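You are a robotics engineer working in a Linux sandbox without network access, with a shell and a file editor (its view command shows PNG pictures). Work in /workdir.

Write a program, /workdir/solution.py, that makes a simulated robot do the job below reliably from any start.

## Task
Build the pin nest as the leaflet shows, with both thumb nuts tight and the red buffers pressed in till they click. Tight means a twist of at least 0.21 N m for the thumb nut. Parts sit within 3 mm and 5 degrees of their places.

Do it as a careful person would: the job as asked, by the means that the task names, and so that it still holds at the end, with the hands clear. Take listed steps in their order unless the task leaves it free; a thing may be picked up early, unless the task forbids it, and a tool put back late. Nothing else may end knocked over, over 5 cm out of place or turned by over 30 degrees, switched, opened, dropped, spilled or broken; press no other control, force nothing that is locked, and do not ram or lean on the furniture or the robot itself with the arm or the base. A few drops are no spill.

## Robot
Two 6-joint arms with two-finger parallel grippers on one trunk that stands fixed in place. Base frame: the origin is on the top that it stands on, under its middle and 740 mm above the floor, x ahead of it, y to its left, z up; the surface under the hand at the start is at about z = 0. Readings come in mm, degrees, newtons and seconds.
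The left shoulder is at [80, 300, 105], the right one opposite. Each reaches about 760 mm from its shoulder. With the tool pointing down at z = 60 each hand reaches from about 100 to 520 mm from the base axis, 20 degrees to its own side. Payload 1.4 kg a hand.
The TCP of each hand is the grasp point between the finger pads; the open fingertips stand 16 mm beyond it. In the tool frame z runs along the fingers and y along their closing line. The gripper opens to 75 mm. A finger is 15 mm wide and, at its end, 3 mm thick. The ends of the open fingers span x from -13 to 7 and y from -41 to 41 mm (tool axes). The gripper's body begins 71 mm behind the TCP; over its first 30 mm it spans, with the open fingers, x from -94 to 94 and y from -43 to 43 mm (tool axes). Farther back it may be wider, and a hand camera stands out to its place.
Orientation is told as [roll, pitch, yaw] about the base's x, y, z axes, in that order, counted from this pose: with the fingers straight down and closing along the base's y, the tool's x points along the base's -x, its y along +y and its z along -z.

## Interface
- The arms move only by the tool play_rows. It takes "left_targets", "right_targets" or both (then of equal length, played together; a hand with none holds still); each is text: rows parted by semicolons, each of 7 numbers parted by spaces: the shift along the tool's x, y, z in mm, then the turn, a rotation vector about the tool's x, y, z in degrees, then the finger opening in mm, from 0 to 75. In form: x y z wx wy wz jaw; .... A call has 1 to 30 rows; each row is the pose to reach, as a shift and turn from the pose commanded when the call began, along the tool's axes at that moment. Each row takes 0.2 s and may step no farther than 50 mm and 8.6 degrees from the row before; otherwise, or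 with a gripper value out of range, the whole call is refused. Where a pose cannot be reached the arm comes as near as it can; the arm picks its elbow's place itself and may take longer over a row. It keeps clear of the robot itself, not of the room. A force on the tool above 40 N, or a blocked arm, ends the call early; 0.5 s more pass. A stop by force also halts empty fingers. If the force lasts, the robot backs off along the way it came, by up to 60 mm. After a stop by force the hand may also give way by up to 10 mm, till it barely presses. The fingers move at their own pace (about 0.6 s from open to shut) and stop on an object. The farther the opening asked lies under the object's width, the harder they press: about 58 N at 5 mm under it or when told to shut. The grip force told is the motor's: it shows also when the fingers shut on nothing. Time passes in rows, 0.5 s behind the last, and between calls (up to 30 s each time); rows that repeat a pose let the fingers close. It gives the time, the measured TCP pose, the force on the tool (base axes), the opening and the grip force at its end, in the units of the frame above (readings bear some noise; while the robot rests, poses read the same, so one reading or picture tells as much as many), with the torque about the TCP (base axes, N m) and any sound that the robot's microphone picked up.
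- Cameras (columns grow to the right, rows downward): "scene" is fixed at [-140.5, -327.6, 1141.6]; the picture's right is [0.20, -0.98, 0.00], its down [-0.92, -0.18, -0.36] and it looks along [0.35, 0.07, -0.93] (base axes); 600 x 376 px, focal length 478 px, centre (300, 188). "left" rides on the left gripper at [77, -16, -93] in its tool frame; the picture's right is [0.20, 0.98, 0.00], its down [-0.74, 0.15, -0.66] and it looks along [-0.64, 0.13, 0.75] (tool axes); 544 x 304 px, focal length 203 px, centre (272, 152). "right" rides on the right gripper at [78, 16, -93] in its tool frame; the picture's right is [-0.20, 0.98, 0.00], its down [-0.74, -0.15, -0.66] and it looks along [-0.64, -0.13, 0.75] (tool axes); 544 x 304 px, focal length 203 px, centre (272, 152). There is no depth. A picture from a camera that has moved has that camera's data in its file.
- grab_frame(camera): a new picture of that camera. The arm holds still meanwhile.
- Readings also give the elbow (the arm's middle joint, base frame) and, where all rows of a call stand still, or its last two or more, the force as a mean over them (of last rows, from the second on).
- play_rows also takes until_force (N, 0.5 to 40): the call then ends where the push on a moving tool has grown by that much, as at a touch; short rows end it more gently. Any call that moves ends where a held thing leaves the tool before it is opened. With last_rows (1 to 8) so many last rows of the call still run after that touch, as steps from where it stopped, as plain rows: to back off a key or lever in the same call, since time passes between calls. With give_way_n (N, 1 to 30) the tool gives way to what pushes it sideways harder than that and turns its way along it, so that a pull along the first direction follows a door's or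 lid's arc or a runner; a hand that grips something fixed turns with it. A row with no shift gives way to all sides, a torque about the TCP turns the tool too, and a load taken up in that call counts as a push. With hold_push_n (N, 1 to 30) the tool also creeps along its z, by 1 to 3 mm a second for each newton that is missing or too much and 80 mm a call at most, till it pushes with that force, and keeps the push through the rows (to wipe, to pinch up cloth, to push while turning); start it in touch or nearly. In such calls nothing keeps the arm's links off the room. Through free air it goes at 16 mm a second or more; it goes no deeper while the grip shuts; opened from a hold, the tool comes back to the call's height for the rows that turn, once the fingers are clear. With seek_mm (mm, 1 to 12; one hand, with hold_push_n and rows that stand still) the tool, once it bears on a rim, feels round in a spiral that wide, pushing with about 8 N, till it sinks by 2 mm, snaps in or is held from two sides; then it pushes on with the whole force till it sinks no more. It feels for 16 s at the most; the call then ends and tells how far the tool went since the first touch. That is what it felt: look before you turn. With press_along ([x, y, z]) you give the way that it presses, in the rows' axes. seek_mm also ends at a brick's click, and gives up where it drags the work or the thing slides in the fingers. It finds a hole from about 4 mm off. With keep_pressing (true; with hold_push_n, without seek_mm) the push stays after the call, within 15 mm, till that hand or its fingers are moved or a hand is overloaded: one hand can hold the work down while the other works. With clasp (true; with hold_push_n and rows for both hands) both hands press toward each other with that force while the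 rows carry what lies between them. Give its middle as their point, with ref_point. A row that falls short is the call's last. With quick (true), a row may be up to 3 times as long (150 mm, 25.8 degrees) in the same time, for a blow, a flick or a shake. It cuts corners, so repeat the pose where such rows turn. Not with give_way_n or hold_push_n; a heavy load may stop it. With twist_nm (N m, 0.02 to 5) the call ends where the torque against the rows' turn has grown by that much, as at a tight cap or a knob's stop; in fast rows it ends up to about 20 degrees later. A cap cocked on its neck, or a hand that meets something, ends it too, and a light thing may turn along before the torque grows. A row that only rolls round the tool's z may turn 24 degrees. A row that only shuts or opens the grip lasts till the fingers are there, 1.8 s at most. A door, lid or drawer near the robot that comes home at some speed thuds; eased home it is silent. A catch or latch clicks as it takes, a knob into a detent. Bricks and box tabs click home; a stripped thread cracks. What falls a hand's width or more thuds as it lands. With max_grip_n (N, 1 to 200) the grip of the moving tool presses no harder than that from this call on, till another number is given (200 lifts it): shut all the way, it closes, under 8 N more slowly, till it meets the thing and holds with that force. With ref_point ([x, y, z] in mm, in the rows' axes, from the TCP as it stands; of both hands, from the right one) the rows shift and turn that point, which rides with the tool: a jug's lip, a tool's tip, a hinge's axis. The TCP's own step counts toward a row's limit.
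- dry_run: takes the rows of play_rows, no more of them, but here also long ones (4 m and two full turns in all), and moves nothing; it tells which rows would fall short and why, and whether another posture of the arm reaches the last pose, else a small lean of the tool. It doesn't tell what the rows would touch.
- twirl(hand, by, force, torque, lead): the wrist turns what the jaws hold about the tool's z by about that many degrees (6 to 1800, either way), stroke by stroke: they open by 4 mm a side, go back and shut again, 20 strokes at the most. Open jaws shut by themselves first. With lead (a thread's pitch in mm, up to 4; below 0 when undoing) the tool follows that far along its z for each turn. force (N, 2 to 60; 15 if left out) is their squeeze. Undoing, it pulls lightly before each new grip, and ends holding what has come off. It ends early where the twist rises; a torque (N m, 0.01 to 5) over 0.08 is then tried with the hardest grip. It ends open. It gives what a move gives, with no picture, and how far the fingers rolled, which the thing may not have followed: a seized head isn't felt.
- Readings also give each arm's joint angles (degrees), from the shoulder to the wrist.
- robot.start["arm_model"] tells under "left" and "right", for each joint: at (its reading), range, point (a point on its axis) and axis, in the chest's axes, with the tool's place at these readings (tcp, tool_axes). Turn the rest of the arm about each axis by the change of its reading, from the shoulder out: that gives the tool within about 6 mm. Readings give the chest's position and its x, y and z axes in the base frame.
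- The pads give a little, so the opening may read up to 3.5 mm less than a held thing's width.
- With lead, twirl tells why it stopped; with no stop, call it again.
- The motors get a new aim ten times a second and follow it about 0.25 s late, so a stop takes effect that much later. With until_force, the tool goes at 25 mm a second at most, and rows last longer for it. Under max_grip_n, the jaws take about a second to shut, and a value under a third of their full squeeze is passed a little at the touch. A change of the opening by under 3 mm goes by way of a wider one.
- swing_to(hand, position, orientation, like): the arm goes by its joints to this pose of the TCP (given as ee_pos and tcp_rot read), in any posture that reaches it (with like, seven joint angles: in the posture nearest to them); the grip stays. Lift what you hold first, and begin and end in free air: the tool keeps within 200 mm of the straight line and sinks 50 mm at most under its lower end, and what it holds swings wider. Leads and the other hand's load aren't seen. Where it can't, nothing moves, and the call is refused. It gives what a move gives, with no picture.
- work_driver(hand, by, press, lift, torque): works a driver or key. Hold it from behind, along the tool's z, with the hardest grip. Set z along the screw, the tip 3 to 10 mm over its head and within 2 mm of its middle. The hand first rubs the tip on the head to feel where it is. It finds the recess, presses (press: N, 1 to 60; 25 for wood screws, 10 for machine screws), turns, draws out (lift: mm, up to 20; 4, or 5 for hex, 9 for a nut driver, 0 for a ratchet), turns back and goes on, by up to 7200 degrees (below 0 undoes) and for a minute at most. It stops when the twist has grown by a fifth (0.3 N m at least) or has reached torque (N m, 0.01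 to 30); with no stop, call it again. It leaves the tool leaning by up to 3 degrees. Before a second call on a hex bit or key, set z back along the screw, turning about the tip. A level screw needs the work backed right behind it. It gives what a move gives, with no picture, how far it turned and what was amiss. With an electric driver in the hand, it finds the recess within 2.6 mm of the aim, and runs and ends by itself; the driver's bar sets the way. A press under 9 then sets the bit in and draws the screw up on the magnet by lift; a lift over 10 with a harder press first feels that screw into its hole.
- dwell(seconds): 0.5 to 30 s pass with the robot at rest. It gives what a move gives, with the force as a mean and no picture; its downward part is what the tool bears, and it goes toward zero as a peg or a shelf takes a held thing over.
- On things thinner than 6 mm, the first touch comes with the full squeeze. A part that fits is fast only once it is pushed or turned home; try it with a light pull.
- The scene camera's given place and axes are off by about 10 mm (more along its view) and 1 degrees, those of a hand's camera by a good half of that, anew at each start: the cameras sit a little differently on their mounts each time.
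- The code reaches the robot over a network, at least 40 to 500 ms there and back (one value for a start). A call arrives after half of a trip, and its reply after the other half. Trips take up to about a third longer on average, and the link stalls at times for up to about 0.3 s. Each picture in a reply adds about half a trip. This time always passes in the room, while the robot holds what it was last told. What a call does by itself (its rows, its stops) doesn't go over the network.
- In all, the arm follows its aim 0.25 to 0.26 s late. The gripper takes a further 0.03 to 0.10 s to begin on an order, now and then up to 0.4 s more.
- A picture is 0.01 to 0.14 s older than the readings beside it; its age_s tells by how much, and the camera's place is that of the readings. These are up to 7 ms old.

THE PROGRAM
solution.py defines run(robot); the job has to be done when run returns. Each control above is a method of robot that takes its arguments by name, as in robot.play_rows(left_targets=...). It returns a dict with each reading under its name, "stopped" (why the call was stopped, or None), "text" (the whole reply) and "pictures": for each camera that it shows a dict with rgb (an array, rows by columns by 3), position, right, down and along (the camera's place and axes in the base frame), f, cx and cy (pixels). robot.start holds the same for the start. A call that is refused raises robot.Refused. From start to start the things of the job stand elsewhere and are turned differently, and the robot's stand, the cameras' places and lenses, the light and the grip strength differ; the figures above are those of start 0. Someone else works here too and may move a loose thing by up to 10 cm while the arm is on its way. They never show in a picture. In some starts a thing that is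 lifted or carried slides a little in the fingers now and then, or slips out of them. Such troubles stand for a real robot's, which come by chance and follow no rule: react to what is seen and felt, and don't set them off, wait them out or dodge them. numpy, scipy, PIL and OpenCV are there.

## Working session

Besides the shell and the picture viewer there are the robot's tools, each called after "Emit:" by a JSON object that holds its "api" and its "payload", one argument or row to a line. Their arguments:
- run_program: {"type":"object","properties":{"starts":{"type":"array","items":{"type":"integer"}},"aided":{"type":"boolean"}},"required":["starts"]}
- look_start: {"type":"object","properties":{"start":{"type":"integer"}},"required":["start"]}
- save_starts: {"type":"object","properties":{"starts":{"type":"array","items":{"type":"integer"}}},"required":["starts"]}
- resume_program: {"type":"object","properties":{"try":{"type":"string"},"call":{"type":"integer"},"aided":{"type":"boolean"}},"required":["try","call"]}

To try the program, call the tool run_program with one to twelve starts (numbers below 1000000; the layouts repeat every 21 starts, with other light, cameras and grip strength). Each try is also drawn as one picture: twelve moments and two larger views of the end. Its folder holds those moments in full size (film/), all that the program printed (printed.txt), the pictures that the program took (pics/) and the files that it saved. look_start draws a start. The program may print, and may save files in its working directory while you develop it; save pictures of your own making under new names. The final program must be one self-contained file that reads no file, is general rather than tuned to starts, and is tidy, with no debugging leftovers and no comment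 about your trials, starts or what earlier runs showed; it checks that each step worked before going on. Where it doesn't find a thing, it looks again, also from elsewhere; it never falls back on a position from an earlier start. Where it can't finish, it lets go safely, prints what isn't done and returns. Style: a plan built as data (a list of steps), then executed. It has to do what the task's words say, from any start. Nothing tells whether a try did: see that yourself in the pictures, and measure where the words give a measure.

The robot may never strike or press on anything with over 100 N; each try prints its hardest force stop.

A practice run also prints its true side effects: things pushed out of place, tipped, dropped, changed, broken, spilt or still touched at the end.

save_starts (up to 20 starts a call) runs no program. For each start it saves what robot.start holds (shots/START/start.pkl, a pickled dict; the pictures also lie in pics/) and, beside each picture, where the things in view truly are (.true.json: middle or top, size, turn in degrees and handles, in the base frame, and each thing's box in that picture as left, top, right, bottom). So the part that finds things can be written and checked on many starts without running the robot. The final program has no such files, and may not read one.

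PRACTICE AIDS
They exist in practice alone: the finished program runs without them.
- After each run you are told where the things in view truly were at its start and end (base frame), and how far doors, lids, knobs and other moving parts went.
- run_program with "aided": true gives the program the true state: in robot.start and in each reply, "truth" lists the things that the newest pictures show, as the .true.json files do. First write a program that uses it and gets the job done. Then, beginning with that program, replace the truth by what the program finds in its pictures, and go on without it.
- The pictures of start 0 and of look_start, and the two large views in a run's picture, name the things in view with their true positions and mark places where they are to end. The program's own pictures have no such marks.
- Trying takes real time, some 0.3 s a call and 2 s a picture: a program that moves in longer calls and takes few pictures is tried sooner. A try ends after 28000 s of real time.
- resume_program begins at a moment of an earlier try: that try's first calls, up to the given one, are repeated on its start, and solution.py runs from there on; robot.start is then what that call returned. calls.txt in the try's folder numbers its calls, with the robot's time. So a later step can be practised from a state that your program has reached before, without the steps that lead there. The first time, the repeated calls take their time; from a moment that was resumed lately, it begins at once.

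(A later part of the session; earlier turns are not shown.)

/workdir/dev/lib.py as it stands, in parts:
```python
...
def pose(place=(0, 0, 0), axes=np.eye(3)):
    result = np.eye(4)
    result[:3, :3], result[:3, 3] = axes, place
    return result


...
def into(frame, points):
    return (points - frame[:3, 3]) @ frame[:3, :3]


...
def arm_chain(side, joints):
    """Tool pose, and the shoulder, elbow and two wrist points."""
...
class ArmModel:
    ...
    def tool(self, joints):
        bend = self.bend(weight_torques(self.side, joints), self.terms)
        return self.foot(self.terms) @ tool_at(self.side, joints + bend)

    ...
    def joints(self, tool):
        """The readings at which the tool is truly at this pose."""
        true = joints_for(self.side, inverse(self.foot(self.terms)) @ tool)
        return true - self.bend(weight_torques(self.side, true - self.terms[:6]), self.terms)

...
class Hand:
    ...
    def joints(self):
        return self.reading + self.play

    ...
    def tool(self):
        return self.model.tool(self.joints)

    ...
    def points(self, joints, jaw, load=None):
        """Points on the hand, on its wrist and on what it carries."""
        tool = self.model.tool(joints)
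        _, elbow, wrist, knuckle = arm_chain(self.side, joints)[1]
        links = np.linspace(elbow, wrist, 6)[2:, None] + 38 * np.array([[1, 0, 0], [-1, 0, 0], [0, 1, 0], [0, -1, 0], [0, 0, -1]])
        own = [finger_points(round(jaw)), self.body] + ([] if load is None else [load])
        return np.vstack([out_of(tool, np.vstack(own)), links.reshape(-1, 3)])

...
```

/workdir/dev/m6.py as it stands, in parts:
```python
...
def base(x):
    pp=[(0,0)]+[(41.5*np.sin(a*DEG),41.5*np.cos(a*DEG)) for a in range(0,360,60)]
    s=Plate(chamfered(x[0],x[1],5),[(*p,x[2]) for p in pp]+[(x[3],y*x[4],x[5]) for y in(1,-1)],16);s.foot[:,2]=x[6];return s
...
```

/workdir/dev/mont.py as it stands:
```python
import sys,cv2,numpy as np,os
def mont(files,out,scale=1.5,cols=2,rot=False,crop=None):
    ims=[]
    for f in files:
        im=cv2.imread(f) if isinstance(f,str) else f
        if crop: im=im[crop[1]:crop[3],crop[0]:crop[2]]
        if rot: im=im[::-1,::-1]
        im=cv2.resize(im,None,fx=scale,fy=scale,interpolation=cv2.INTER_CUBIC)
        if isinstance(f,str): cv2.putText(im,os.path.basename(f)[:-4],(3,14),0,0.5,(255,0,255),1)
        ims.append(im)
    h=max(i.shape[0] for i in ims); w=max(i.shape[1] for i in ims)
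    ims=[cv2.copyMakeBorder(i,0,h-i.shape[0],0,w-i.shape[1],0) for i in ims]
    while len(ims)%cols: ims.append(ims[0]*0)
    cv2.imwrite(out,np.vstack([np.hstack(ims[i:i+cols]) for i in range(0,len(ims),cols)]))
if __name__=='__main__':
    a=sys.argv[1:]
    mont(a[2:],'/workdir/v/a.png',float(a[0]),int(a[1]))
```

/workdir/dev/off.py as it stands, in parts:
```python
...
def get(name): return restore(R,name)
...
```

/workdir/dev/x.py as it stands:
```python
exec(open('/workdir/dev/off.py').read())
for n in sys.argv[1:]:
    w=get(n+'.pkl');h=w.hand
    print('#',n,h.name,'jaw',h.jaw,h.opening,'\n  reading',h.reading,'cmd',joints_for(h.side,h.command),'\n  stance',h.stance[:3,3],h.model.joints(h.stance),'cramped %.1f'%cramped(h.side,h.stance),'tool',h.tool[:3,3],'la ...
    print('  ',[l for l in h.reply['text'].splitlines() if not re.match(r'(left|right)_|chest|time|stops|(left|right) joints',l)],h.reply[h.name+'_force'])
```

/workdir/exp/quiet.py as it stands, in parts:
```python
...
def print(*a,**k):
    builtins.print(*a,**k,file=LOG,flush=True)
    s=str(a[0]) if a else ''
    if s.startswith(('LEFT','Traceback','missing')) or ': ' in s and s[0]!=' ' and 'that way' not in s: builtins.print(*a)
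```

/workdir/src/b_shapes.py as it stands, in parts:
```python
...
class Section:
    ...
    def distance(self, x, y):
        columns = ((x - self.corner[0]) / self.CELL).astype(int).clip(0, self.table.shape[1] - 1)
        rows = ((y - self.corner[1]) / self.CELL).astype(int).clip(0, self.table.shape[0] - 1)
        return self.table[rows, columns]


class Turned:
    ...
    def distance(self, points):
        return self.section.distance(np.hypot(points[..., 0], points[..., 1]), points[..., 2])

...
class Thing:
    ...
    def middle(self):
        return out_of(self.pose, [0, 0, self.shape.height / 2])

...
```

View /workdir/v/a.png

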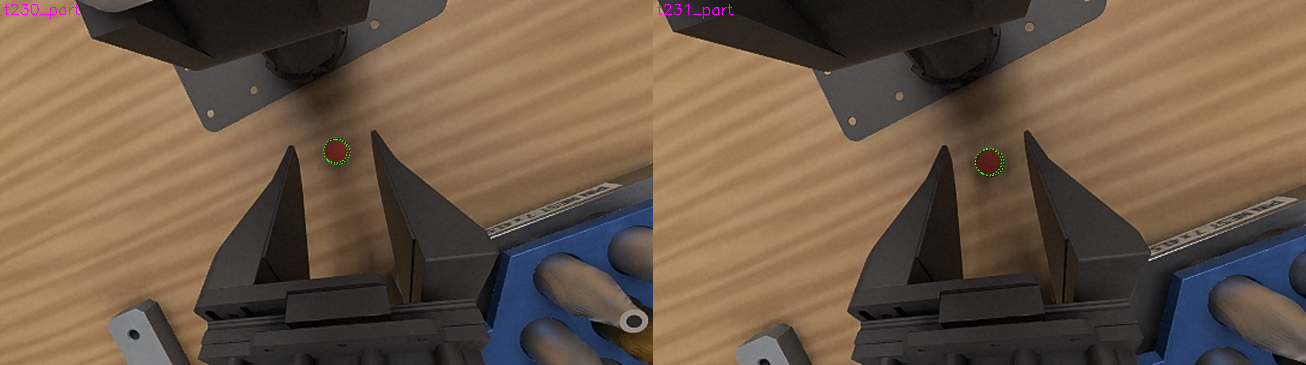

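```bash
cd /workdir; cat dev/off.py; cat > dev/z1.py <<'E'
exec(open('/workdir/dev/off.py').read())
w=get('044_start167/x0586.pkl');h=w.hand;sc=w.scene
for name,j in (('stance',h.model.joints(h.stance)),('now',h.joints)):
    print(name,j);tool,ch=arm_chain(h.side,j);print(ch)
    pts=h.points(j,42)
    for t in sc.things:
        d=t.distance(pts);k=d.argmin()
        if d[k]<30: print('  ',t.kind,t.middle.round(),'gap %.1f'%d[k],'at',pts[k].round(),'tool',into(h.model.tool(j),pts[k]).round())
print(sc.base.pose[:3,3],h.model.__dict__.keys())
E
python3 dev/z1.py; ls runs/044_start167/film
```

```text
import sys,time
exec(open('/workdir/dev/lib.py').read());exec(open('/workdir/exp/dbg.py').read())
class R: start=None;Refused=Exception
def get(name): return restore(R,name)
def get_views(w,name):
    point,raw,*truth=pickle.load(open('/workdir/runs/'+name+'.views','rb'));views=[]
    for rgb,f,side,joints,camera,free in raw:
        v=View({'rgb':rgb,'f':f},[h for h in w.hands if h.side==side][0].model,joints,75);v.camera,v.free=camera,free;views.append(v)
    return point,views,truth[0] if truth else []
stance [-11.35  15.68 128.28  74.89  87.09   2.92]
[[  79.61 -303.93  105.  ]
 [ 149.58 -317.97  359.17]
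 [ 338.47 -355.88  196.36]
 [ 292.96 -346.74  138.73]]
   mounting plate [  60. -300.   10.] gap 29.8 at [ 155. -331.   14.] tool [ -6. -21.  16.]
   arm [ 60. 300.  75.] gap 29.8 at [ 155. -331.   14.] tool [ -6. -21.  16.]
   arm [  60. -300.   75.] gap 28.3 at [ 135. -308.  154.] tool [ 97.  -4. -83.]
   mast [  0.   0. 200.] gap 29.8 at [ 155. -331.   14.] tool [ -6. -21.  16.]
   base [ 319. -198.    9.] gap 14.2 at [ 281. -322.   32.] tool [-92.  21. -69.]
   keeper [ 319. -198.   34.] gap 14.0 at [ 289. -295.   32.] tool [-92.  48. -69.]
   holder [307.  62.   9.] gap 29.8 at [ 234. -309.   29.] tool [-54.  21. -38.]
   stud [ 319. -293.   33.] gap 27.5 at [ 289. -295.   32.] tool [-92.  48. -69.]
   stud [ 318. -103.   33.] gap 29.8 at [ 149. -329.   19.] tool [  2. -21.  16.]
   nut [ 319. -293.   47.] gap 21.1 at [ 289. -295.   32.] tool [-92.  48. -69.]
   buffer [ 272. -293.   22.] gap 4.5 at [ 278. -292.   40.] tool [-78.  48. -69.]
   sleeve [ 318. -103.   24.] gap 29.8 at [ 149. -329.   19.] tool [  2. -21.  16.]
   sleeve [ 319. -293.   24.] gap 21.4 at [ 289. -295.   32.] tool [-92.  48. -69.]
   buffer [ 157. -311.   17.] gap 10.2 at [ 152. -330.   16.] tool [ -2. -21.  16.]
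   nut [ 318. -103.   47.] gap 29.8 at [ 170. -335.   47.] tool [  1. -21. -20.]
   brass pin [ 319. -198.   41.] gap 29.8 at [ 149. -329.   19.] tool [  2. -21.  16.]
   steel pin [ 318. -157.   41.] gap 29.8 at [ 149. -329.   19.] tool [  2. -21.  16.]
   steel pin [ 354. -177.   41.] gap 29.8 at [ 149. -329.   19.] tool [  2. -21.  16.]
   steel pin [ 319. -240.   41.] gap 29.8 at [ 149. -329.   19.] tool [  2. -21.  16.]
   steel pin [ 283. -219.   41.] gap 29.8 at [ 149. -329.   19.] tool [  2. -21.  16.]
   steel pin [ 355. -219.   41.] gap 29.8 at [ 149. -329.   19.] tool [  2. -21.  16.]
   steel pin [ 283. -178.   41.] gap 29.8 at [ 149. -329.   19.] tool [  2. -21.  16.]
now [-15.64  27.01 118.08  93.87  82.49  -5.8 ]
[[  79.26 -305.39  105.  ]
 [ 194.71 -337.71  340.21]
 [ 377.12 -388.77  173.65]
 [ 316.07 -371.68  135.49]]
   mounting plate [  60. -300.   10.] gap 29.8 at [ 255. -387.   35.] tool [-92. -48. -69.]
   arm [ 60. 300.  75.] gap 29.8 at [ 149. -328.   62.] tool [ -6. -21.  16.]
   arm [  60. -300.   75.] gap 29.8 at [ 149. -328.   62.] tool [ -6. -21.  16.]
   mast [  0.   0. 200.] gap 29.8 at [ 149. -328.   62.] tool [ -6. -21.  16.]
   base [ 319. -198.    9.] gap 24.7 at [ 271. -335.   43.] tool [-92.   7. -69.]
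   keeper [ 319. -198.   34.] gap 18.8 at [ 284. -296.   49.] tool [-92.  48. -69.]
   holder [307.  62.   9.] gap 29.8 at [ 255. -387.   35.] tool [-92. -48. -69.]
   stud [ 319. -293.   33.] gap 29.8 at [ 255. -387.   35.] tool [-92. -48. -69.]
   stud [ 318. -103.   33.] gap 29.8 at [ 255. -387.   35.] tool [-92. -48. -69.]
   nut [ 319. -293.   47.] gap 22.2 at [ 284. -296.   49.] tool [-92.  48. -69.]
   buffer [ 272. -293.   22.] gap 13.6 at [ 284. -296.   49.] tool [-92.  48. -69.]
   nut [ 318. -103.   47.] gap 29.8 at [ 202. -352.   53.] tool [-45. -29. -28.]
[ 318.71 -198.18   -0.11] dict_keys(['side', 'told_mount', 'mount', 'terms', 'deviations'])
00_0s.png
01_40s.png
02_101s.png
03_145s.png
04_205s.png
05_285s.png
06_436s.png
07_605s.png
08_749s.png
09_877s.png
10_1085s.png
11_1254s.png
```

```bash
cd /workdir; awk '/^== steel pin 6 in its hole/{f=1} /^== sleeve 1/{f=0} f' runs/044_start180/log.txt | grep -v "^$\|truth\|check \|that way\|^== steel pin 6 in its hole  t\|trim\|dry run" | cut -c1-190 | head -230
```

```text
   chose 338.3224562696133 left [ 66.16 380.92  56.83] lean 0.39206758935568653 tilt -36.0 spin -0.37977786681387116
   chose 341.3932956469789 left [ 66.16 380.92  56.83] lean 0.39206758935568653 tilt -36.0 spin -0.3416327829510558
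   chose 347.4877793230555 left [ 66.16 380.92  56.83] lean 0.39206758935568653 tilt -36.0 spin -0.3920417166659208
   chose 356.9332216908555 left [ 66.16 380.92  56.83] lean 0.39206758935568653 tilt -36.0 spin -0.2802059895049937
   chose 369.30592795453447 left [ 66.16 380.92  56.83] lean 0.39206758935568653 tilt -20.0 spin -0.37977786681387116
   chose 370.44255013958946 left [ 66.16 380.92  56.83] lean 0.39206758935568653 tilt -36.0 spin -0.37758857140675733
   chose 372.467481899958 left [ 66.16 380.92  56.83] lean 0.39206758935568653 tilt -20.0 spin -0.3416327829510558
   chose 377.12677943820506 left [ 66.16 380.92  56.83] lean 0.39206758935568653 tilt -20.0 spin -0.3920417166659208
   chose 386.64573221439343 left [ 66.16 380.92  56.83] lean 0.39206758935568653 tilt -20.0 spin -0.2802059895049937
   chose 396.696189881407 left [ 66.16 380.92  56.83] lean 0.39206758935568653 tilt -20.0 spin -0.37758857140675733
   chose 429.67246229644786 left [ 66.16 380.92  56.83] lean 0.39206758935568653 tilt -1.1945063019043162e-16 spin -0.3374033890008412
   chose 433.2755390160495 left [ 66.16 380.92  56.83] lean 0.39206758935568653 tilt -36.0 spin -0.10555314359388958
   chose 452.3984911254281 left [ 66.16 380.92  56.83] lean 0.39206758935568653 tilt -20.0 spin -0.10555314359388958
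   chose 459.00398497426636 left [ 66.16 380.92  56.83] lean 0.39206758935568653 tilt -36.0 spin -0.27422472321998154
   chose 473.0414611378669 left [ 66.16 380.92  56.83] lean 0.39206758935568653 tilt -20.0 spin -0.27422472321998154
   chose 475.33917318677913 left [ 66.16 380.92  56.83] lean 0.39206758935568653 tilt -10.0 spin -0.1996836209364584
   chose 487.47906342935903 left [ 66.16 380.92  56.83] lean 0.39206758935568653 tilt -36.0 spin -0.004229393950214585
   chose 522.9236849014627 left [ 66.16 380.92  56.83] lean 0.39206758935568653 tilt -36.0 spin -0.19235809572946239
steel pin 6 in its hole: no steel pin is in sight and in reach
== steel pin 6 in its hole upset t 677.1 call 395 real 1095
   searched [ 66.16 380.92  56.83] 1 missing {}
   chose 318.58166512583955 left [ 66.16 380.92  56.83] lean 0.39206758935568653 tilt -36.0 spin -0.37977786681387116
   chose 320.7071859815152 left [ 66.16 380.92  56.83] lean 0.39206758935568653 tilt -36.0 spin -0.3416327829510558
   chose 328.69262017823746 left [ 66.16 380.92  56.83] lean 0.39206758935568653 tilt -36.0 spin -0.3920417166659208
   chose 335.30821793000246 left [ 66.16 380.92  56.83] lean 0.39206758935568653 tilt -36.0 spin -0.2802059895049937
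   chose 347.5917048278252 left [ 66.16 380.92  56.83] lean 0.39206758935568653 tilt -20.0 spin -0.37977786681387116
   chose 349.43281409031397 left [ 66.16 380.92  56.83] lean 0.39206758935568653 tilt -20.0 spin -0.3416327829510558
   chose 352.5877178854471 left [ 66.16 380.92  56.83] lean 0.39206758935568653 tilt -36.0 spin -0.37758857140675733
   chose 356.73293106595474 left [ 66.16 380.92  56.83] lean 0.39206758935568653 tilt -20.0 spin -0.3920417166659208
   chose 362.29312388220205 left [ 66.16 380.92  56.83] lean 0.39206758935568653 tilt -20.0 spin -0.2802059895049937
   chose 377.6203578190525 left [ 66.16 380.92  56.83] lean 0.39206758935568653 tilt -20.0 spin -0.37758857140675733
   chose 409.83327339861785 left [ 66.16 380.92  56.83] lean 0.39206758935568653 tilt -36.0 spin -0.10555314359388958
   chose 415.28786819936533 left [ 66.16 380.92  56.83] lean 0.39206758935568653 tilt -1.1945063019043162e-16 spin -0.3374033890008412
   chose 425.4372527873213 left [ 66.16 380.92  56.83] lean 0.39206758935568653 tilt -20.0 spin -0.10555314359388958
   chose 442.9805020972183 left [ 66.16 380.92  56.83] lean 0.39206758935568653 tilt -36.0 spin -0.27422472321998154
   chose 447.42302934546717 left [ 66.16 380.92  56.83] lean 0.39206758935568653 tilt -10.0 spin -0.1996836209364584
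   chose 456.5793897149483 left [ 66.16 380.92  56.83] lean 0.39206758935568653 tilt -20.0 spin -0.27422472321998154
   chose 463.19782282568826 left [ 66.16 380.92  56.83] lean 0.39206758935568653 tilt -36.0 spin -0.004229393950214585
   chose 507.76028769338666 left [ 66.16 380.92  56.83] lean 0.39206758935568653 tilt -36.0 spin -0.19235809572946239
steel pin 6 in its hole: no steel pin is in sight and in reach
== steel pin 6 in its hole upset t 757.7 call 419 real 1158
   sure of steel pin [(0.51, [30.0, 392.0, 56.0], 0), (0.28, [175.0, 512.0, 35.0], 0), (0.27, [15.0, 397.0, 35.0], 0), (0.19, [177.0, 486.0, 35.0], 0), (0.17, [46.0, 385.0, 56.0], 0), (0.16,
   sure of steel pin [(0.31, [173.0, 523.0, 19.0], 95), (0.27, [26.0, 371.0, 35.0], 101), (0.18, [206.0, 292.0, 14.0], 101), (0.16, [191.0, 286.0, 15.0], 100), (0.15, [10.0, 400.0, 15.0], 10
   searched [ 66.16 380.92  56.83] 2 missing {}
   chose 170.490745297104 left [ 30.22 392.35  55.83] lean 0.33200982479172925 tilt -10.0 spin 0.12349122628223035
   chose 196.4915744636337 left [ 30.22 392.35  55.83] lean 0.33200982479172925 tilt -10.0 spin 0.03951870811148689
   chose 197.8508347296522 left [ 30.22 392.35  55.83] lean 0.33200982479172925 tilt -10.0 spin 0.2610400229191097
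   #114 part score 0.60 seen 1.00 moved [ 0.2   0.52  0.91  0.46 -0.34  0.  ]
   settle [-2.72  4.38 -0.78] [ 0.21 -0.34 -0.12 -1.16 -0.27 -0.66]
   settle [-1.16  2.44 -1.04] [ 0.09  0.84 -0.23 -0.47 -0.1   0.27]
   #115 part score 0.55 seen 1.00 moved [ 0.67  0.22  1.57  0.13 -0.11 -0.  ]
   off by [-1.34  0.35  2.52]
   width 26.9 60.2
   #116 held score 0.63 seen 0.62 moved [-3.24  1.11 -0.    0.05  1.71  0.21]
   grip [-17.68  -1.78  46.44] -21.63276352531849
   resync left [ 0.15  1.04  1.14 -3.14 -0.69 -0.2 ]
steel pin 6 in its hole: stopped in row 11 (left hand): the held thing left the tool; the commanded pose is now the measured one
== steel pin 6 in its hole upset t 835.6 call 449 real 1212
   sure of steel pin [(0.51, [27.0, 393.0, 55.0], 0), (0.29, [9.0, 398.0, 35.0], 0), (0.19, [22.0, 407.0, 35.0], 0), (0.17, [37.0, 394.0, 55.0], 0), (0.15, [-55.0, 333.0, 35.0], 0), (0.14, [
   sure of steel pin [(0.22, [53.0, 370.0, 35.0], 100), (0.22, [48.0, 393.0, 38.0], 98), (0.21, [-10.0, 401.0, 16.0], 99), (0.2, [3.0, 399.0, 16.0], 99), (0.19, [31.0, 395.0, 37.0], 97), (0.
   searched [ 52.7  412.65 109.16] 2 missing {}
   chose 193.87300466825172 left [ 27.46 393.47  55.04] lean 0.3638064104466072 tilt -10.0 spin -0.24667104286480263
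   #117 part score 0.55 seen 1.00 moved [-1.08  1.06  0.42 -0.13  0.15 -0.  ]
   settle [-3.63  3.67 -1.15] [-0.13 -0.35 -0.04 -1.17  0.1   0.04]
   settle [-2.15  2.75 -1.51] [ 0.11  0.4  -0.08 -0.83  0.06  0.12]
   #118 part score 0.54 seen 1.00 moved [-0.45  0.27  2.12  0.52 -0.37  0.01]
   off by [-0.93 -0.81  1.51]
   width 28.6 60.0
   #119 held score 0.54 seen 0.63 moved [-3.33  1.59  0.03  1.01  2.37  0.02]
   grip [-14.82  -1.67  42.95] -19.446933938773086
   resync left [ 0.37  1.09  0.23 -4.03 -0.91  0.37]
steel pin 6 in its hole: stopped in row 4 (left hand): the force on the tool passed its limit at 44 N (the readings are from after the stop) (hand on the robot's body); the commanded pose is
== steel pin 6 in its hole upset t 877.6 call 477 real 1259
steel pin 6 in its hole: stopped in row 6 (left hand): the force on the tool passed its limit at 40 N (the readings are from after the stop); the commanded pose is now the measured one
== steel pin 6 in its hole upset t 880.2 call 479 real 1261
steel pin 6 in its hole: stopped in row 6 (left hand): the force on the tool passed its limit at 40 N (the readings are from after the stop); the commanded pose is now the measured one
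== steel pin 6 in its hole upset t 883.0 call 481 real 1263
steel pin 6 in its hole: stopped in row 5 (left hand): the force on the tool passed its limit at 44 N (the readings are from after the stop); the commanded pose is now the measured one
== steel pin 6 in its hole upset t 885.8 call 483 real 1265
   relay 0 49.98889598186104 [130.32 574.54  45.46]
   resync left [ 0.04 -2.55 -6.69  9.45 -0.39  0.03]
steel pin 6 in its hole: the steel pin has left the fingers
== steel pin 6 in its hole upset t 897.9 call 487 real 1276
   resync left [-0.98  2.52  6.53 -8.69 -0.3  -0.89]
   sure of steel pin [(0.28, [294.0, 637.0, 35.0], 0), (0.28, [277.0, 659.0, 35.0], 0), (0.28, [267.0, 656.0, 35.0], 0), (0.26, [284.0, 650.0, 35.0], 0), (0.23, [282.0, 624.0, 35.0], 0), (0.
   sure of steel pin [(0.23, [147.0, 638.0, 15.0], 99), (0.21, [283.0, 654.0, 16.0], 99), (0.14, [90.0, 399.0, 35.0], 99), (0.13, [56.0, 411.0, 16.0], 98), (0.09, [275.0, 665.0, 14.0], 100),
   searched [127.26 572.25 111.24] 3 missing {'steel pin': 1}
   sure of steel pin [(0.46, [449.0, -34.0, 35.0], 0), (0.35, [302.0, 517.0, 33.0], 0), (0.33, [444.0, -107.0, 35.0], 0), (0.32, [448.0, -63.0, 35.0], 0), (0.29, [237.0, 68.0, 53.0], 0), (0.
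   sure of steel pin [(0.31, [-48.0, 445.0, 14.0], 100), (0.16, [608.0, -292.0, 15.0], 100), (0.16, [578.0, -273.0, 15.0], 100), (0.16, [567.0, -264.0, 16.0], 98), (0.15, [581.0, -291.0, 17.
   swept; missing {'steel pin': 1}
   sure of steel pin [(0.47, [450.0, -34.0, 34.0], 0), (0.41, [447.0, -76.0, 36.0], 0), (0.35, [447.0, -116.0, 34.0], 0), (0.35, [302.0, 517.0, 33.0], 0), (0.3, [462.0, -191.0, 35.0], 0), (0
   sure of steel pin [(0.38, [208.0, 809.0, 15.0], 99), (0.31, [-48.0, 445.0, 14.0], 100), (0.23, [136.0, -884.0, 14.0], 101), (0.21, [32.0, -894.0, 13.0], 104), (0.18, [-38.0, 443.0, 17.0],
   swept; missing {'steel pin': 1}
   sure of steel pin [(0.47, [149.0, 667.0, 30.0], 22), (0.46, [191.0, 643.0, 32.0], 26), (0.44, [166.0, 648.0, 24.0], 52), (0.42, [201.0, 648.0, 30.0], 37), (0.42, [169.0, 649.0, 27.0], 122
steel pin 6 in its hole: no steel pin is in sight and in reach
== steel pin 6 in its hole upset t 1013.0 call 553 real 1377
   sure of steel pin [(0.25, [137.0, 659.0, 34.0], 0), (0.21, [169.0, 629.0, 34.0], 0), (0.19, [270.0, 672.0, 35.0], 0), (0.18, [256.0, 662.0, 35.0], 0), (0.18, [210.0, 628.0, 35.0], 0), (0.
   sure of steel pin [(0.18, [174.0, 548.0, 18.0], 94), (0.07, [195.0, 410.0, 17.0], 97), (0.06, [277.0, 676.0, 16.0], 99), (0.03, [141.0, 653.0, 11.0], 101), (0.02, [193.0, 623.0, 18.0], 98
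   searched [126.6  572.82 100.8 ] 3 missing {'steel pin': 1}
   sure of steel pin [(0.4, [452.0, -150.0, 34.0], 0), (0.35, [448.0, -27.0, 34.0], 0), (0.33, [446.0, -64.0, 35.0], 0), (0.3, [301.0, 515.0, 35.0], 0), (0.3, [240.0, 69.0, 53.0], 0), (0.28,
   sure of steel pin [(0.71, [-52.0, 440.0, 15.0], 100), (0.37, [480.0, -194.0, 12.0], 102), (0.19, [450.0, -118.0, 13.0], 101), (0.19, [85.0, -244.0, 36.0], 97), (0.15, [450.0, -139.0, 13.0
   swept; missing {}
   chose 78.836906396465 left [-51.79 439.51  15.29] lean 99.55087266496412 tilt 100.0 spin 11.747339796183944
   #120 part score 0.63 seen 1.00 moved [ 0.59 -0.25  2.05 -0.2  -0.26 -0.32]
   settle [-0.64  0.8   1.37] [ 0.34  0.09 -0.39  0.3   0.29 -0.25]
   #121 part score 0.67 seen 1.00 moved [ 0.31  0.4   0.85 -0.14 -0.2   0.81]
   off by [-0.17  0.9   0.28]
   width 26.5 60.3
   #122 held score 0.69 seen 0.88 moved [-2.46  0.72  0.26  0.15  0.04 -1.09]
   grip [46.49  0.79  3.  ] 99.51968135953035
   relay 99 90.54976008764805 [341.16 470.89  24.61]
   #123 held score 0.75 seen 0.88 moved [ 0.29  0.18 -0.4  -0.01 -0.04  0.01]
   settle [-1.49 -0.13 -0.89] [-0.14 -0.01  0.25  0.06 -0.16 -0.42]
   #124 part score 0.76 seen 1.00 moved [ 1.38 -0.19 -0.    0.47  1.3  -0.09]
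   chose 67.41942724809803 left [330.69 474.12  14.88] lean 100.38151391454119 tilt 100.0 spin -1.6013636819658828e-14
   #125 part score 0.76 seen 1.00 moved [-0.55  0.05 -0.11  0.04  0.1  -0.11]
   settle [0.95 0.21 0.83] [ 0.1   0.19 -0.43  0.36  0.07 -0.19]
   #126 part score 0.74 seen 1.00 moved [-0.35 -0.21  0.27 -0.15 -0.39 -0.11]
   off by [ 0.38 -0.59 -0.18]
   width 26.5 60.3
   #127 held score 0.72 seen 0.87 moved [-0.02  0.22  0.22 -0.03 -0.05 -0.1 ]
   grip [48.41  0.39 -2.56] 99.57826108321461
   #128 held score 0.70 seen 0.87 moved [-0.1   0.07  0.15 -0.   -0.01  0.07]
   eased to 6.4
   #129 held score 0.77 seen 0.89 moved [ -7.56  13.41 -54.85 -60.63 -35.65   0.12]
   swung to 29.24104791879013 lean 69.06149993353687 [ 1.35 -0.42 49.19]
   eased to 6.5
   #130 held score 0.71 seen 0.88 moved [ 0.27 -0.5  -3.7  -2.28 -1.29  0.13]
   swung to 26.621633849942988 lean 66.69303502689999 [-0.02 -0.53 50.01]
   resync left [ 0.06 -0.47  0.49  0.6   2.66 -0.28]
   #131 held score 0.72 seen 0.88 moved [ 0.17 -0.73  1.61 -4.49 -2.84 -0.1 ]
   #132 base score 0.83 seen 0.31 moved [ 0.54  4.86 -0.78  0.39 -0.07  0.21]
   foot from entry [ 1.66 -4.1  69.01] [-2.94  4.39]
   settle [1.06 0.03 0.61] [-0.05 -0.08 -0.04 -0.02  0.06 -0.39]
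   #133 held score 0.71 seen 0.87 moved [ 0.21  0.49  0.67 -0.29 -0.69 -0.14]
   #134 base score 0.83 seen 0.38 moved [ 0.53 -0.71 -0.1  -0.16  0.07 -0.23]
   foot from entry [-1.13  2.02  4.69] [-0.38  0.27]
   landed [-0.9  -0.69 -9.55]
   #135 held score 0.83 seen 0.87 moved [-0.17 -0.14  0.54 -0.8  -0.34  0.04]
   #136 base score 0.87 seen 0.37 moved [-0.11 -0.46 -0.03 -0.08 -0.04 -0.12]
   foot from entry [-0.35  0.52 -9.42] [ 0.68 -0.56]
   lowered [-2.13 -1.26  2.08] [2.5, -2.5, 5.9] 
   eased [-1.86 -2.36  2.71]
   #137 base score 0.84 seen 0.37 moved [-2.08 -2.27  0.37 -0.03  0.22 -0.24]
   #138 seated score 0.80 seen 1.00 moved [-0.31  0.34  2.17 -0.78  0.09 -0.  ]
```

```bash
cd /workdir; python3 dev/mont.py 0.6 2 runs/044_start180/t11[4-9]*; for n in 0449 0477 0479 0481 0483 0487; do python3 dev/x.py 044_start180/x$n | cut -c1-260; done
```

```text
# 044_start180/x0449 left jaw 0 0.0 
  reading [-95.65 -12.48 122.74  81.17  93.58   2.11] cmd [-95.67 -12.46 122.72  81.13  93.6    1.5 ] 
  stance [223.09  73.19  55.79] [  77.78   -8.22  133.76   42.42  111.58 -102.23] cramped 0.0 tool [ 52.7  412.65 109.16] lags [-0.45 -0.95 -0.85 -0.68 -0.78 -0.85  0.45  0.95  0.85  0.68  0.78  0.85]
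   [] [-0.3, -0.8, 0.8]
# 044_start180/x0477 left jaw 0 27.2 
  reading [-129.6   -11.79  131.21   74.03   88.45   17.31] cmd [-129.05  -12.02  131.09   74.24   88.82   18.16] 
  stance [223.46  72.89  51.55] [  76.46   -7.53  133.28   42.63  109.32 -103.27] cramped 0.0 tool [ 22.17 392.49  74.3 ] lags [-0.45 -0.95 -0.85 -0.68 -0.78 -0.85  0.45  0.95  0.85  0.68  0.78  0.85]
   [] [-4.4, -2.3, 2.3]
# 044_start180/x0479 left jaw 0 26.9 
  reading [-129.88  -11.88  130.3    74.91   88.2    15.97] cmd [-129.67  -11.93  130.33   74.9    88.39   16.47] 
  stance [223.46  72.89  51.55] [  76.46   -7.53  133.28   42.63  109.32 -103.27] cramped 0.0 tool [ 20.47 393.25  77.94] lags [-0.45 -0.95 -0.85 -0.68 -0.78 -0.85  0.45  0.95  0.85  0.68  0.78  0.85]
   [] [-2.0, -1.3, 1.2]
# 044_start180/x0481 left jaw 0 26.9 
  reading [-130.11  -12.08  130.05   75.06   87.96   15.18] cmd [-129.94  -12.08  130.03   75.12   88.09   15.44] 
  stance [223.46  72.89  51.55] [  76.46   -7.53  133.28   42.63  109.32 -103.27] cramped 0.0 tool [ 19.93 393.37  79.23] lags [-0.45 -0.95 -0.85 -0.68 -0.78 -0.85  0.45  0.95  0.85  0.68  0.78  0.85]
   [] [-1.7, -3.4, -2.5]
# 044_start180/x0483 left jaw 0 26.9 
  reading [-130.24  -12.08  129.94   75.21   87.78   14.57] cmd [-129.98  -12.19  129.92   75.28   87.92   14.92] 
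  stance [223.46  72.89  51.55] [  76.46   -7.53  133.28   42.63  109.32 -103.27] cramped 0.0 tool [ 19.82 393.18  80.03] lags [-0.45 -0.95 -0.85 -0.68 -0.78 -0.85  0.45  0.95  0.85  0.68  0.78  0.85]
   [] [-1.9, -3.1, -0.7]
# 044_start180/x0487 left jaw 0 0.0 
  reading [-57.84  10.47 102.32  72.84 111.98 -55.84] cmd [-58.83  12.99 108.85  64.14 111.68 -56.73] 
  stance [130.32 574.54  45.46] [-58.68  14.46 112.11  58.31 110.06 -56.53] cramped 0.0 tool [127.26 572.25 111.24] lags [-0.45 -0.95 -0.85 -0.68 -0.78 -0.85  0.45  0.95  0.85  0.68  0.78  0.85]
   [] [1.4, 0.2, 2.3]
```

View /workdir/v/a.png

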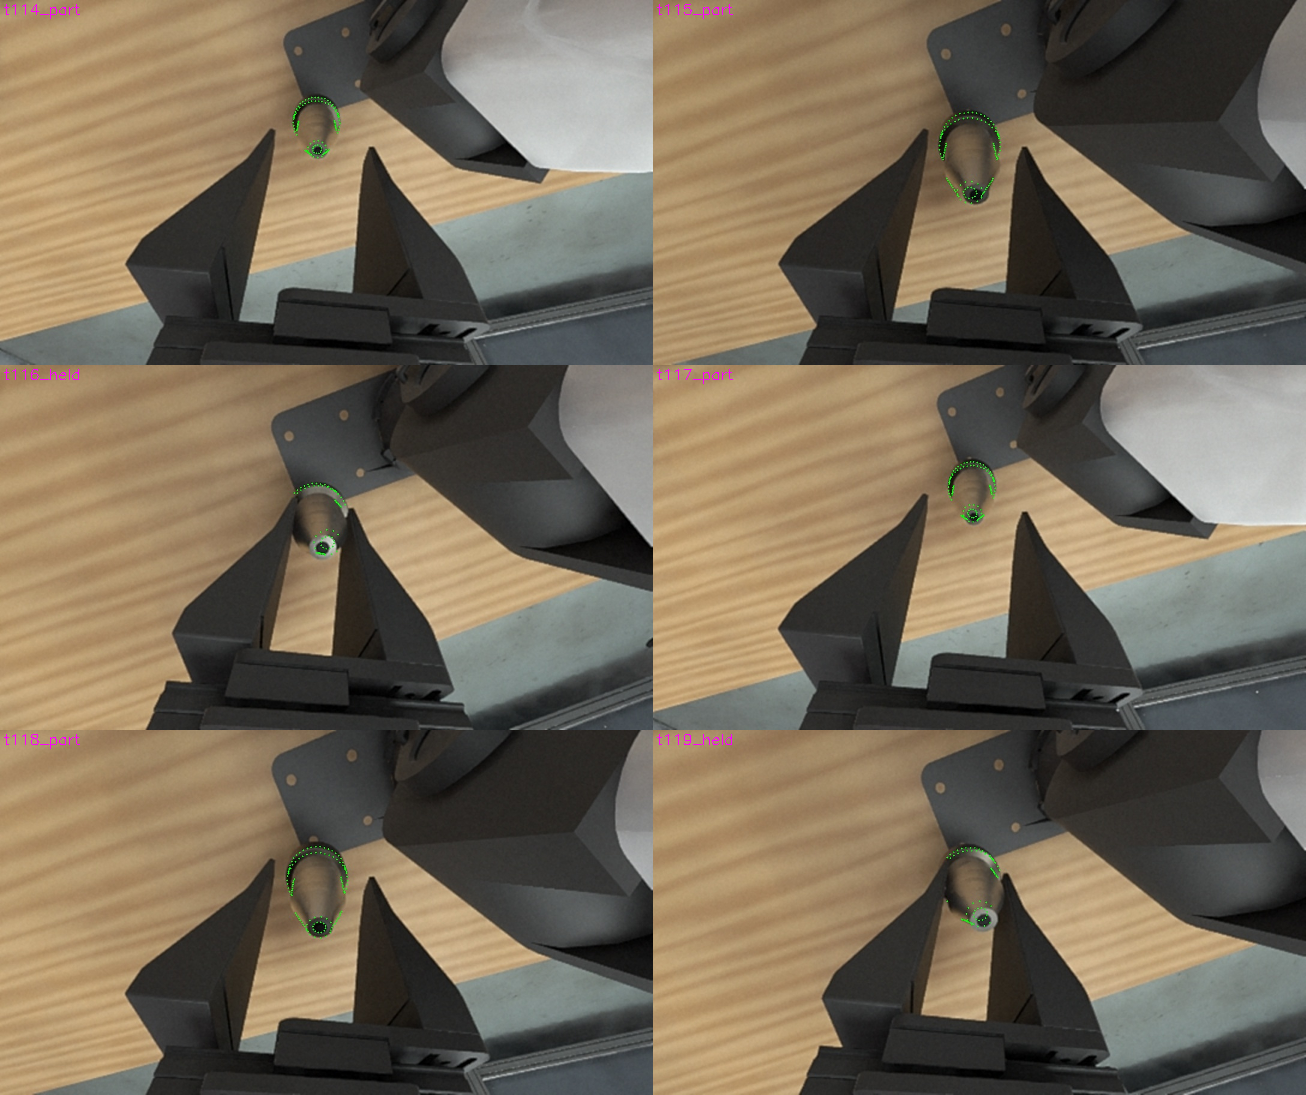

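```bash
cd /workdir; grep -B9 -A9 -h "does not get to\|in the way to" runs/043*/log.txt runs/044*/log.txt | grep -v "^$\|truth\|check \|sure of" | cut -c1-170 | head -120
```

```text
   chose 116.44931927543695 right [331.3  -59.9   16.23] lean 93.88196633836841 tilt -95.0 spin 7.081265617731752e-16
   #80 part score 0.59 seen 0.84 moved [ 3.31 -1.3   0.1  -2.64 -0.21 -5.85]
   settle [-0.1   1.63 -4.46] [ 0.09  0.31  0.52 -1.01 -0.25 -0.1 ]
   settle [-0.1   1.51 -4.35] [ 0.07  0.28  0.54 -1.   -0.25 -0.11]
   settle [-0.    1.41 -4.25] [ 0.05  0.28  0.52 -0.98 -0.25 -0.13]
   #81 part score 0.50 seen 0.96 moved [-2.72 -0.37  0.96 -2.02 -0.08  1.01]
   trim [-0.32 -0.76] [-2.36 -0.1  -1.12  0.47]
   trim [-0.25 -0.64] [-2.55 -0.18 -1.54  0.28]
   off by [ 2.06 -0.23  7.98]
steel pin 6 in its hole: the hand does not get to the steel pin
== steel pin 6 in its hole upset t 790.6 call 386 real 929
   searched [331.67 -78.67  34.5 ] 3 missing {}
== steel pin 6 in its hole  t 812.7 call 400 real 953
   chose 136.19182135879464 right [328.97 -61.97  20.14] lean 89.21445240261525 tilt -78.0 spin 11.911342791165112
--
   foot from entry [ 1.32  1.71 -6.71] [-1.45 -4.38]
   lowered [ 2.79  0.9  -0.4 ] [4.0, -6.7, 3.0] 
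   #65 base score 0.84 seen 0.31 moved [-0.22 -0.26 -0.04 -0.25  0.17  0.17]
   #66 seated score 0.63 seen 1.00 moved [ 0.05  0.39  1.83 -0.37  0.01  0.  ]
== steel pin 6 in its hole  t 399.7 call 203 real 489
   chose 71.09493802469706 left [128.12 398.42  36.97] lean 0.25651412871642426 tilt -10.0 spin -0.2453778514894886
   #67 part score 0.61 seen 1.00 moved [ 1.16  0.41  0.36 -0.1   0.37 -0.  ]
   SHORT row 4 (row 4: the arm would meet the robot's body; short by 12.0 mm and 0.0 degrees) call 208
steel pin 6 in its hole: something is in the way to the steel pin
== steel pin 6 in its hole upset t 416.4 call 210 real 507
   SHORT row 7 (row 7: the arm would meet the robot's body; short by 1.0 mm and 7.0 degrees) call 218
   dry run 6 left hand would fall short: row 3, 4, 5 (row 3: the arm would meet the robot's body; short by 4.0 mm and 19.0 degrees; no clear posture reaches the la
   searched [127.17 399.51  72.9 ] 1 missing {}
== steel pin 6 in its hole  t 428.2 call 220 real 519
   chose 97.81932994238372 left [129.51 398.89  37.34] lean 0.21609501092062733 tilt -10.0 spin 0.0701360809041229
--
   #162 part score 0.85 seen 1.00 moved [-0.09  0.37  2.03 -0.02 -0.01  0.  ]
   chose 22.863365686885913 left [178.42  -3.49   9.18] lean 0.02516963703505678 tilt -3.221082985104968e-17 spin -0.02209441580407149
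   #163 part score 0.87 seen 1.00 moved [ 4.84 -0.66 -1.52  0.01  0.12 -0.  ]
   settle [ 2.43  2.97 -3.27] [-0.35 -0.11  0.87 -0.85  0.39 -0.79]
   settle [ 0.83  1.88 -2.06] [-0.2  -0.11  0.63 -0.51  0.12 -0.24]
   #164 part score 0.82 seen 1.00 moved [-2.74 -1.68 -0.73 -0.05  0.02 -0.03]
   trim [-0.41 -0.43] [-0.97  0.26 -0.75  0.82]
   trim [-0.22 -0.02] [-1.19  0.15 -0.76  0.82]
   off by [ 1.07 -1.16  5.6 ]
thumb nut 2 on its stud: the hand does not get to the nut
== thumb nut 2 on its stud upset t 898.8 call 451 real 1402
   searched [181.74  -6.97  26.13] 3 missing {}
== thumb nut 2 on its stud  t 920.0 call 465 real 1420
--
== sleeve 2 on its stud  t 513.2 call 300 real 673
   chose 41.684152222196815 right [ 453.56 -178.16    5.61] lean 0.14890667749492345 tilt 10.0 spin -0.047771110926685414
   #97 part score 0.89 seen 1.00 moved [ 0.84  1.5   0.27 -0.02 -0.12  0.01]
   settle [2.65 0.22 1.57] [-0.06 -0.14 -0.14 -0.37 -0.03 -0.32]
   #98 part score 0.81 seen 1.00 moved [-0.28 -0.6   0.02  0.02 -0.11 -0.01]
   trim [-0.71  0.21] [-0.9   0.41 -0.69  0.93]
   trim [-0.7   0.04] [-1.28  0.24 -0.63  1.05]
   off by [1.71 0.65 3.32]
sleeve 2 on its stud: the hand does not get to the sleeve
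== sleeve 2 on its stud upset t 530.3 call 312 real 691
   searched [ 453.28 -176.53   23.14] 3 missing {}
== sleeve 2 on its stud  t 548.8 call 326 real 709
   chose 64.07616725167395 right [ 454.1  -177.26    5.9 ] lean 0.3724416172417031 tilt 1.1981970406132522e-15 spin -0.22750191997241978
   #99 part score 0.81 seen 1.00 moved [-0.08 -2.3  -0.48 -0.02 -0.03  0.  ]
   settle [ 2.22 -0.46 -0.51] [-0.16  0.25 -0.23 -0.13  0.11 -0.73]
--
   settle [ 1.52 -1.21  0.75] [-0.36 -0.39  0.07 -0.06  0.13 -0.82]
   #2 part score 0.76 seen 1.00 moved [-0.74 -0.17 -0.62 -0.   -0.17 -0.01]
   trim [-1.09 -0.25] [-0.68  0.68 -0.78  0.78]
   trim [0.28 0.25] [-0.62  0.71 -0.7   0.82]
   SHORT row 3 (row 3: the arm would meet the robot's body; short by 5.0 mm and 1.0 degrees) call 61
   SHORT row 1 (row 1: the arm would meet the robot's body; short by 7.0 mm and 1.0 degrees) call 63
   SHORT row 1 (row 1: the arm would meet the robot's body; short by 4.0 mm and 1.0 degrees) call 65
   SHORT row 1 (row 1: the arm would meet the robot's body; short by 6.0 mm and 1.0 degrees) call 67
   off by [-0.99  1.45  3.74]
brass pin in the middle hole: the hand does not get to the brass pin
== brass pin in the middle hole upset t 139.4 call 69 real 189
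   searched [ 27.76 146.36  48.23] 3 missing {}
== brass pin in the middle hole  t 160.3 call 83 real 216
--
== sleeve 1 on its stud  t 1198.0 call 650 real 1597
   chose 29.77031086203732 right [138.71  61.46   7.03] lean 0.060191327305916 tilt 3.934101041583236e-18 spin -0.05973663143853187
   #139 part score 0.83 seen 1.00 moved [ 2.39  0.97 -0.3  -0.01 -0.01 -0.01]
   settle [1.39 2.37 0.67] [-0.18  0.12 -0.41 -0.04 -0.16 -0.69]
   #140 part score 0.78 seen 1.00 moved [ 0.2   0.22  0.22  0.09  0.07 -0.  ]
   trim [-0.89  0.48] [-0.68  0.68 -0.78  0.78]
   trim [-0.15  0.14] [-0.41  0.8  -0.73  0.88]
   off by [-0.59 -2.34 -2.87]
sleeve 1 on its stud: the hand does not get to the sleeve
== sleeve 1 on its stud upset t 1224.1 call 663 real 1622
   searched [140.56  60.2   17.06] 3 missing {}
== sleeve 1 on its stud  t 1244.6 call 677 real 1643
   chose 28.99758596368457 left [124.21 -83.61   7.13] lean 0.09599810685057933 tilt -2.5335268155054824e-18 spin -0.09284968867390647
   #141 part score 0.78 seen 1.00 moved [ 0.04  0.61  0.47  0.03 -0.16  0.  ]
   settle [1.13 0.07 0.67] [-0.16  0.23 -0.51  0.54  0.02 -0.05]
```

```bash
cd /workdir; grep -B4 -A12 "not where it was" runs/043*/log.txt runs/044*/log.txt | grep -v "txt-$\|truth\|sure of\|settle\|trim" | cut -c6-200 | head -150
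```

```text
043_start164/log.txt-== steel pin 1 in its hole  t 198.9 call 92 real 261
043_start164/log.txt-   chose 17.818599608244995 right [ 133.08 -106.45   36.98] lean 0.10963662534807796 tilt 3.0863871546934976e-17 spin 0.03872515174531272
043_start164/log.txt-   #10 part score 0.14 seen 1.00 moved [ 0.07  3.47  0.09 -0.01  0.05  0.01]
043_start164/log.txt:steel pin 1 in its hole: the steel pin is not where it was
043_start164/log.txt-== steel pin 1 in its hole upset t 204.0 call 95 real 267
043_start164/log.txt-   check steel pin [ 72.68 -92.94  37.46] 3 0.71 [-0.89 -0.39 -0.98]
043_start164/log.txt-   check steel pin [152.35  11.34  36.13] 3 0.69 [-0.28  1.72 -1.74]
043_start164/log.txt-   check steel pin [ 133.08 -106.45   36.98] 3 0.00 [-1.08 -0.26  0.03]
043_start164/log.txt-   searched [ 126.97 -108.22  107.05] 3 missing {}
043_start164/log.txt-== steel pin 1 in its hole  t 223.9 call 109 real 286
043_start164/log.txt-   chose 13.713024961977567 right [152.35  11.34  36.13] lean 0.38786915752375584 tilt -1.645897533324231e-16 spin 0.21266493869628023

044_start165/log.txt-== steel pin 3 in its hole  t 221.9 call 125 real 296
044_start165/log.txt-   chose 23.66096020203645 left [501.69 292.54  34.79] lean 0.17110079173847204 tilt 20.0 spin 0.15862469616172734
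044_start165/log.txt-   #34 part score 0.09 seen 1.00 moved [4.55 2.44 0.56 0.02 0.01 0.01]
044_start165/log.txt:steel pin 3 in its hole: the steel pin is not where it was
044_start165/log.txt-== steel pin 3 in its hole upset t 232.0 call 129 real 306
044_start165/log.txt-   check steel pin [501.69 292.54  34.79] 3 0.00 [-0.18  0.49 -0.03]
044_start165/log.txt-   searched [499.   291.18 100.  ] 3 missing {}
044_start165/log.txt-== steel pin 3 in its hole  t 248.9 call 143 real 326
044_start165/log.txt-   chose 21.796354339162917 right [416.77 -84.19  34.8 ] lean 0.21430042437805752 tilt -1.0249660275559408e-17 spin -0.21387710977807609
044_start165/log.txt-   #35 part score 0.79 seen 1.00 moved [ 1.   -3.82  1.21  0.12  0.21  0.  ]

044_start165/log.txt-   chose 29.441730801379492 left [155.68 -73.9    7.04] lean 0.03576405623475832 tilt -1.8258266892728354e-18 spin -0.0033645836471701434
044_start165/log.txt-   #170 part score 0.81 seen 1.00 moved [ 3.14 -2.29 -0.85  0.08 -0.    0.01]
044_start165/log.txt-   #171 part score 0.25 seen 1.00 moved [ 0.68  1.47 -0.4   0.04 -0.01 -0.  ]
044_start165/log.txt:thumb nut 2 on its stud: the nut is not where it was
044_start165/log.txt-== thumb nut 2 on its stud upset t 862.5 call 495 real 1333
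044_start165/log.txt-   check nut [158.82 -76.21   6.19] 3 0.85 [-3.35  1.07  0.45]
044_start165/log.txt-   searched [159.51 -73.57  26.41] 3 missing {}
044_start165/log.txt-== thumb nut 2 on its stud  t 881.2 call 509 real 1346
044_start165/log.txt-   chose 47.42619189393815 left [158.82 -76.21   6.19] lean 0.11327346477388393 tilt 7.183212953267279e-16 spin 0.09928735624920852
044_start165/log.txt-   #172 part score 0.87 seen 1.00 moved [-5.35 -0.12 -0.08 -0.04  0.08  0.  ]
044_start165/log.txt-   #173 part score 0.23 seen 1.00 moved [ 1.22 -1.54 -0.09 -0.02  0.01 -0.03]
044_start165/log.txt:thumb nut 2 on its stud: the nut is not where it was
044_start165/log.txt-== thumb nut 2 on its stud upset t 893.5 call 515 real 1355
044_start165/log.txt-   check nut [153.48 -76.33   6.11] 3 0.73 [ 0.7   3.51 -2.84]
044_start165/log.txt-   searched [155.34 -76.34  25.15] 3 missing {}
044_start165/log.txt-== thumb nut 2 on its stud  t 916.1 call 529 real 1371
044_start165/log.txt-   chose 86.55822453575456 left [153.48 -76.33   6.11] lean 0.09042327966082626 tilt -7.591884150915274e-16 spin -0.08565438580712073
044_start165/log.txt-   #174 part score 0.82 seen 1.00 moved [ 1.92  3.51 -0.37  0.06  0.02 -0.01]
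044_start165/log.txt-   #175 part score 0.22 seen 0.96 moved [ 0.37 -4.21  1.01 -0.12  0.06  0.06]
044_start165/log.txt:thumb nut 2 on its stud: the nut is not where it was
044_start165/log.txt-== thumb nut 2 on its stud upset t 921.0 call 534 real 1378
044_start165/log.txt-   check nut [155.4  -72.82   5.74] 3 0.83 [-0.52  2.68 -1.1 ]
044_start165/log.txt-   searched [157.55 -71.61  25.45] 3 missing {}
044_start165/log.txt-== thumb nut 2 on its stud  t 942.9 call 548 real 1404
044_start165/log.txt-   chose 100.02428205031299 left [155.4  -72.82   5.74] lean 0.1546468566839045 tilt 1.444839024034844e-16 spin -0.03253001298688346
044_start165/log.txt-   #176 part score 0.84 seen 1.00 moved [-2.18  2.4   0.12  0.    0.02 -0.  ]
044_start165/log.txt-   #177 part score 0.78 seen 1.00 moved [ 1.2   0.46  0.35 -0.03 -0.05  0.02]

044_start166/log.txt-   chose 103.50196031735044 left [65.4  61.87  9.78] lean 0.10742729434849912 tilt 5.183397982181838e-19 spin -0.031097344174394387
044_start166/log.txt-   #153 part score 0.89 seen 1.00 moved [-0.06  0.8  -0.19  0.01  0.06  0.  ]
044_start166/log.txt-   #154 part score 0.33 seen 0.92 moved [-1.03 -3.42  0.62 -0.09 -0.   -0.05]
044_start166/log.txt:thumb nut 2 on its stud: the nut is not where it was
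044_start166/log.txt-== thumb nut 2 on its stud upset t 677.9 call 393 real 1207
044_start166/log.txt-   searched [65.42 65.02 28.1 ] 1 missing {}

044_start169/log.txt-   #193 part score 0.23 seen 0.65 moved [ 1.18 -0.47  0.08  0.25 -0.25  0.07]
044_start169/log.txt:keeper over the pins: the keeper is not where it was
044_start169/log.txt-== keeper over the pins upset t 1203.6 call 648 real 1461
044_start169/log.txt-   check keeper [ 398.63 -148.14   19.96] 2 0.16 [-0.01  1.62  0.04]
044_start169/log.txt-   searched [ 409.13 -230.56   36.05] 3 missing {}
044_start169/log.txt-== keeper over the pins  t 1226.9 call 662 real 1488
044_start169/log.txt-   chose 27.005528187019706 right [ 391.01 -158.42   20.61] lean 0.5115979396820434 tilt 10.000000000000004 spin 0.06089249410067339
044_start169/log.txt-   #194 part score 0.91 seen 0.74 moved [ 0.97 -1.02 -1.29 -0.43 -0.03 -0.43]
044_start169/log.txt-   #195 part score 0.88 seen 0.64 moved [-0.23  1.27  0.75 -0.05 -0.05  0.14]

044_start180/log.txt-== steel pin 1 in its hole  t 197.7 call 105 real 276
044_start180/log.txt-   chose 15.857267287420655 left [400.42 196.35  34.62] lean 0.2822305948974227 tilt -1.6669108511674802e-17 spin 0.22318962781220947
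044_start180/log.txt-   #14 part score 0.07 seen 1.00 moved [ 1.14 -0.72 -0.06 -0.    0.02 -0.  ]
044_start180/log.txt:steel pin 1 in its hole: the steel pin is not where it was
044_start180/log.txt-== steel pin 1 in its hole upset t 202.9 call 108 real 286
044_start180/log.txt-   check steel pin [387.46  93.53  35.32] 2 0.59 [-0.89 -1.09  0.3 ]
044_start180/log.txt-   check steel pin [400.42 196.35  34.62] 3 0.00 [-1.19  0.5   0.24]
044_start180/log.txt-   searched [401.31 196.61  98.52] 3 missing {}

044_start183/log.txt-== thumb nut 2 on its stud  t 851.8 call 521 real 1358
044_start183/log.txt-   chose 24.589275762598618 right [ 490.63 -373.78    7.1 ] lean 0.08206154572138975 tilt -1.0717082004487317e-17 spin 0.07915990305878924
044_start183/log.txt-   #177 part score 0.11 seen 1.00 moved [-2.74 -4.42 -0.14 -0.02  0.01  0.  ]
044_start183/log.txt:thumb nut 2 on its stud: the nut is not where it was
044_start183/log.txt-== thumb nut 2 on its stud upset t 855.5 call 524 real 1361
044_start183/log.txt-   check nut [ 490.63 -373.78    7.1 ] 3 0.00 [-2.17  0.83 -0.51]
044_start183/log.txt-   searched [ 489.36 -376.81   55.44] 3 missing {}
044_start183/log.txt-== thumb nut 2 on its stud  t 874.2 call 538 real 1374
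044_start183/log.txt-   chose 39.4374854581867 right [ 431.37 -423.48    7.46] lean 0.11224979344413177 tilt -1.8557241097094302e-17 spin 0.02226183472113029
044_start183/log.txt-   #178 part score 0.87 seen 1.00 moved [ 1.3   0.14 -0.53  0.09  0.03  0.  ]
044_start183/log.txt-   #179 part score 0.84 seen 1.00 moved [-0.76  0.38  0.18 -0.02  0.04 -0.01]
```

```bash
cd /workdir; python3 dev/mont.py 0.6 2 runs/044_start165/t17[0135]* runs/044_start166/t15[34]* runs/044_start169/t19[23]*
```

```text
(no output)
```

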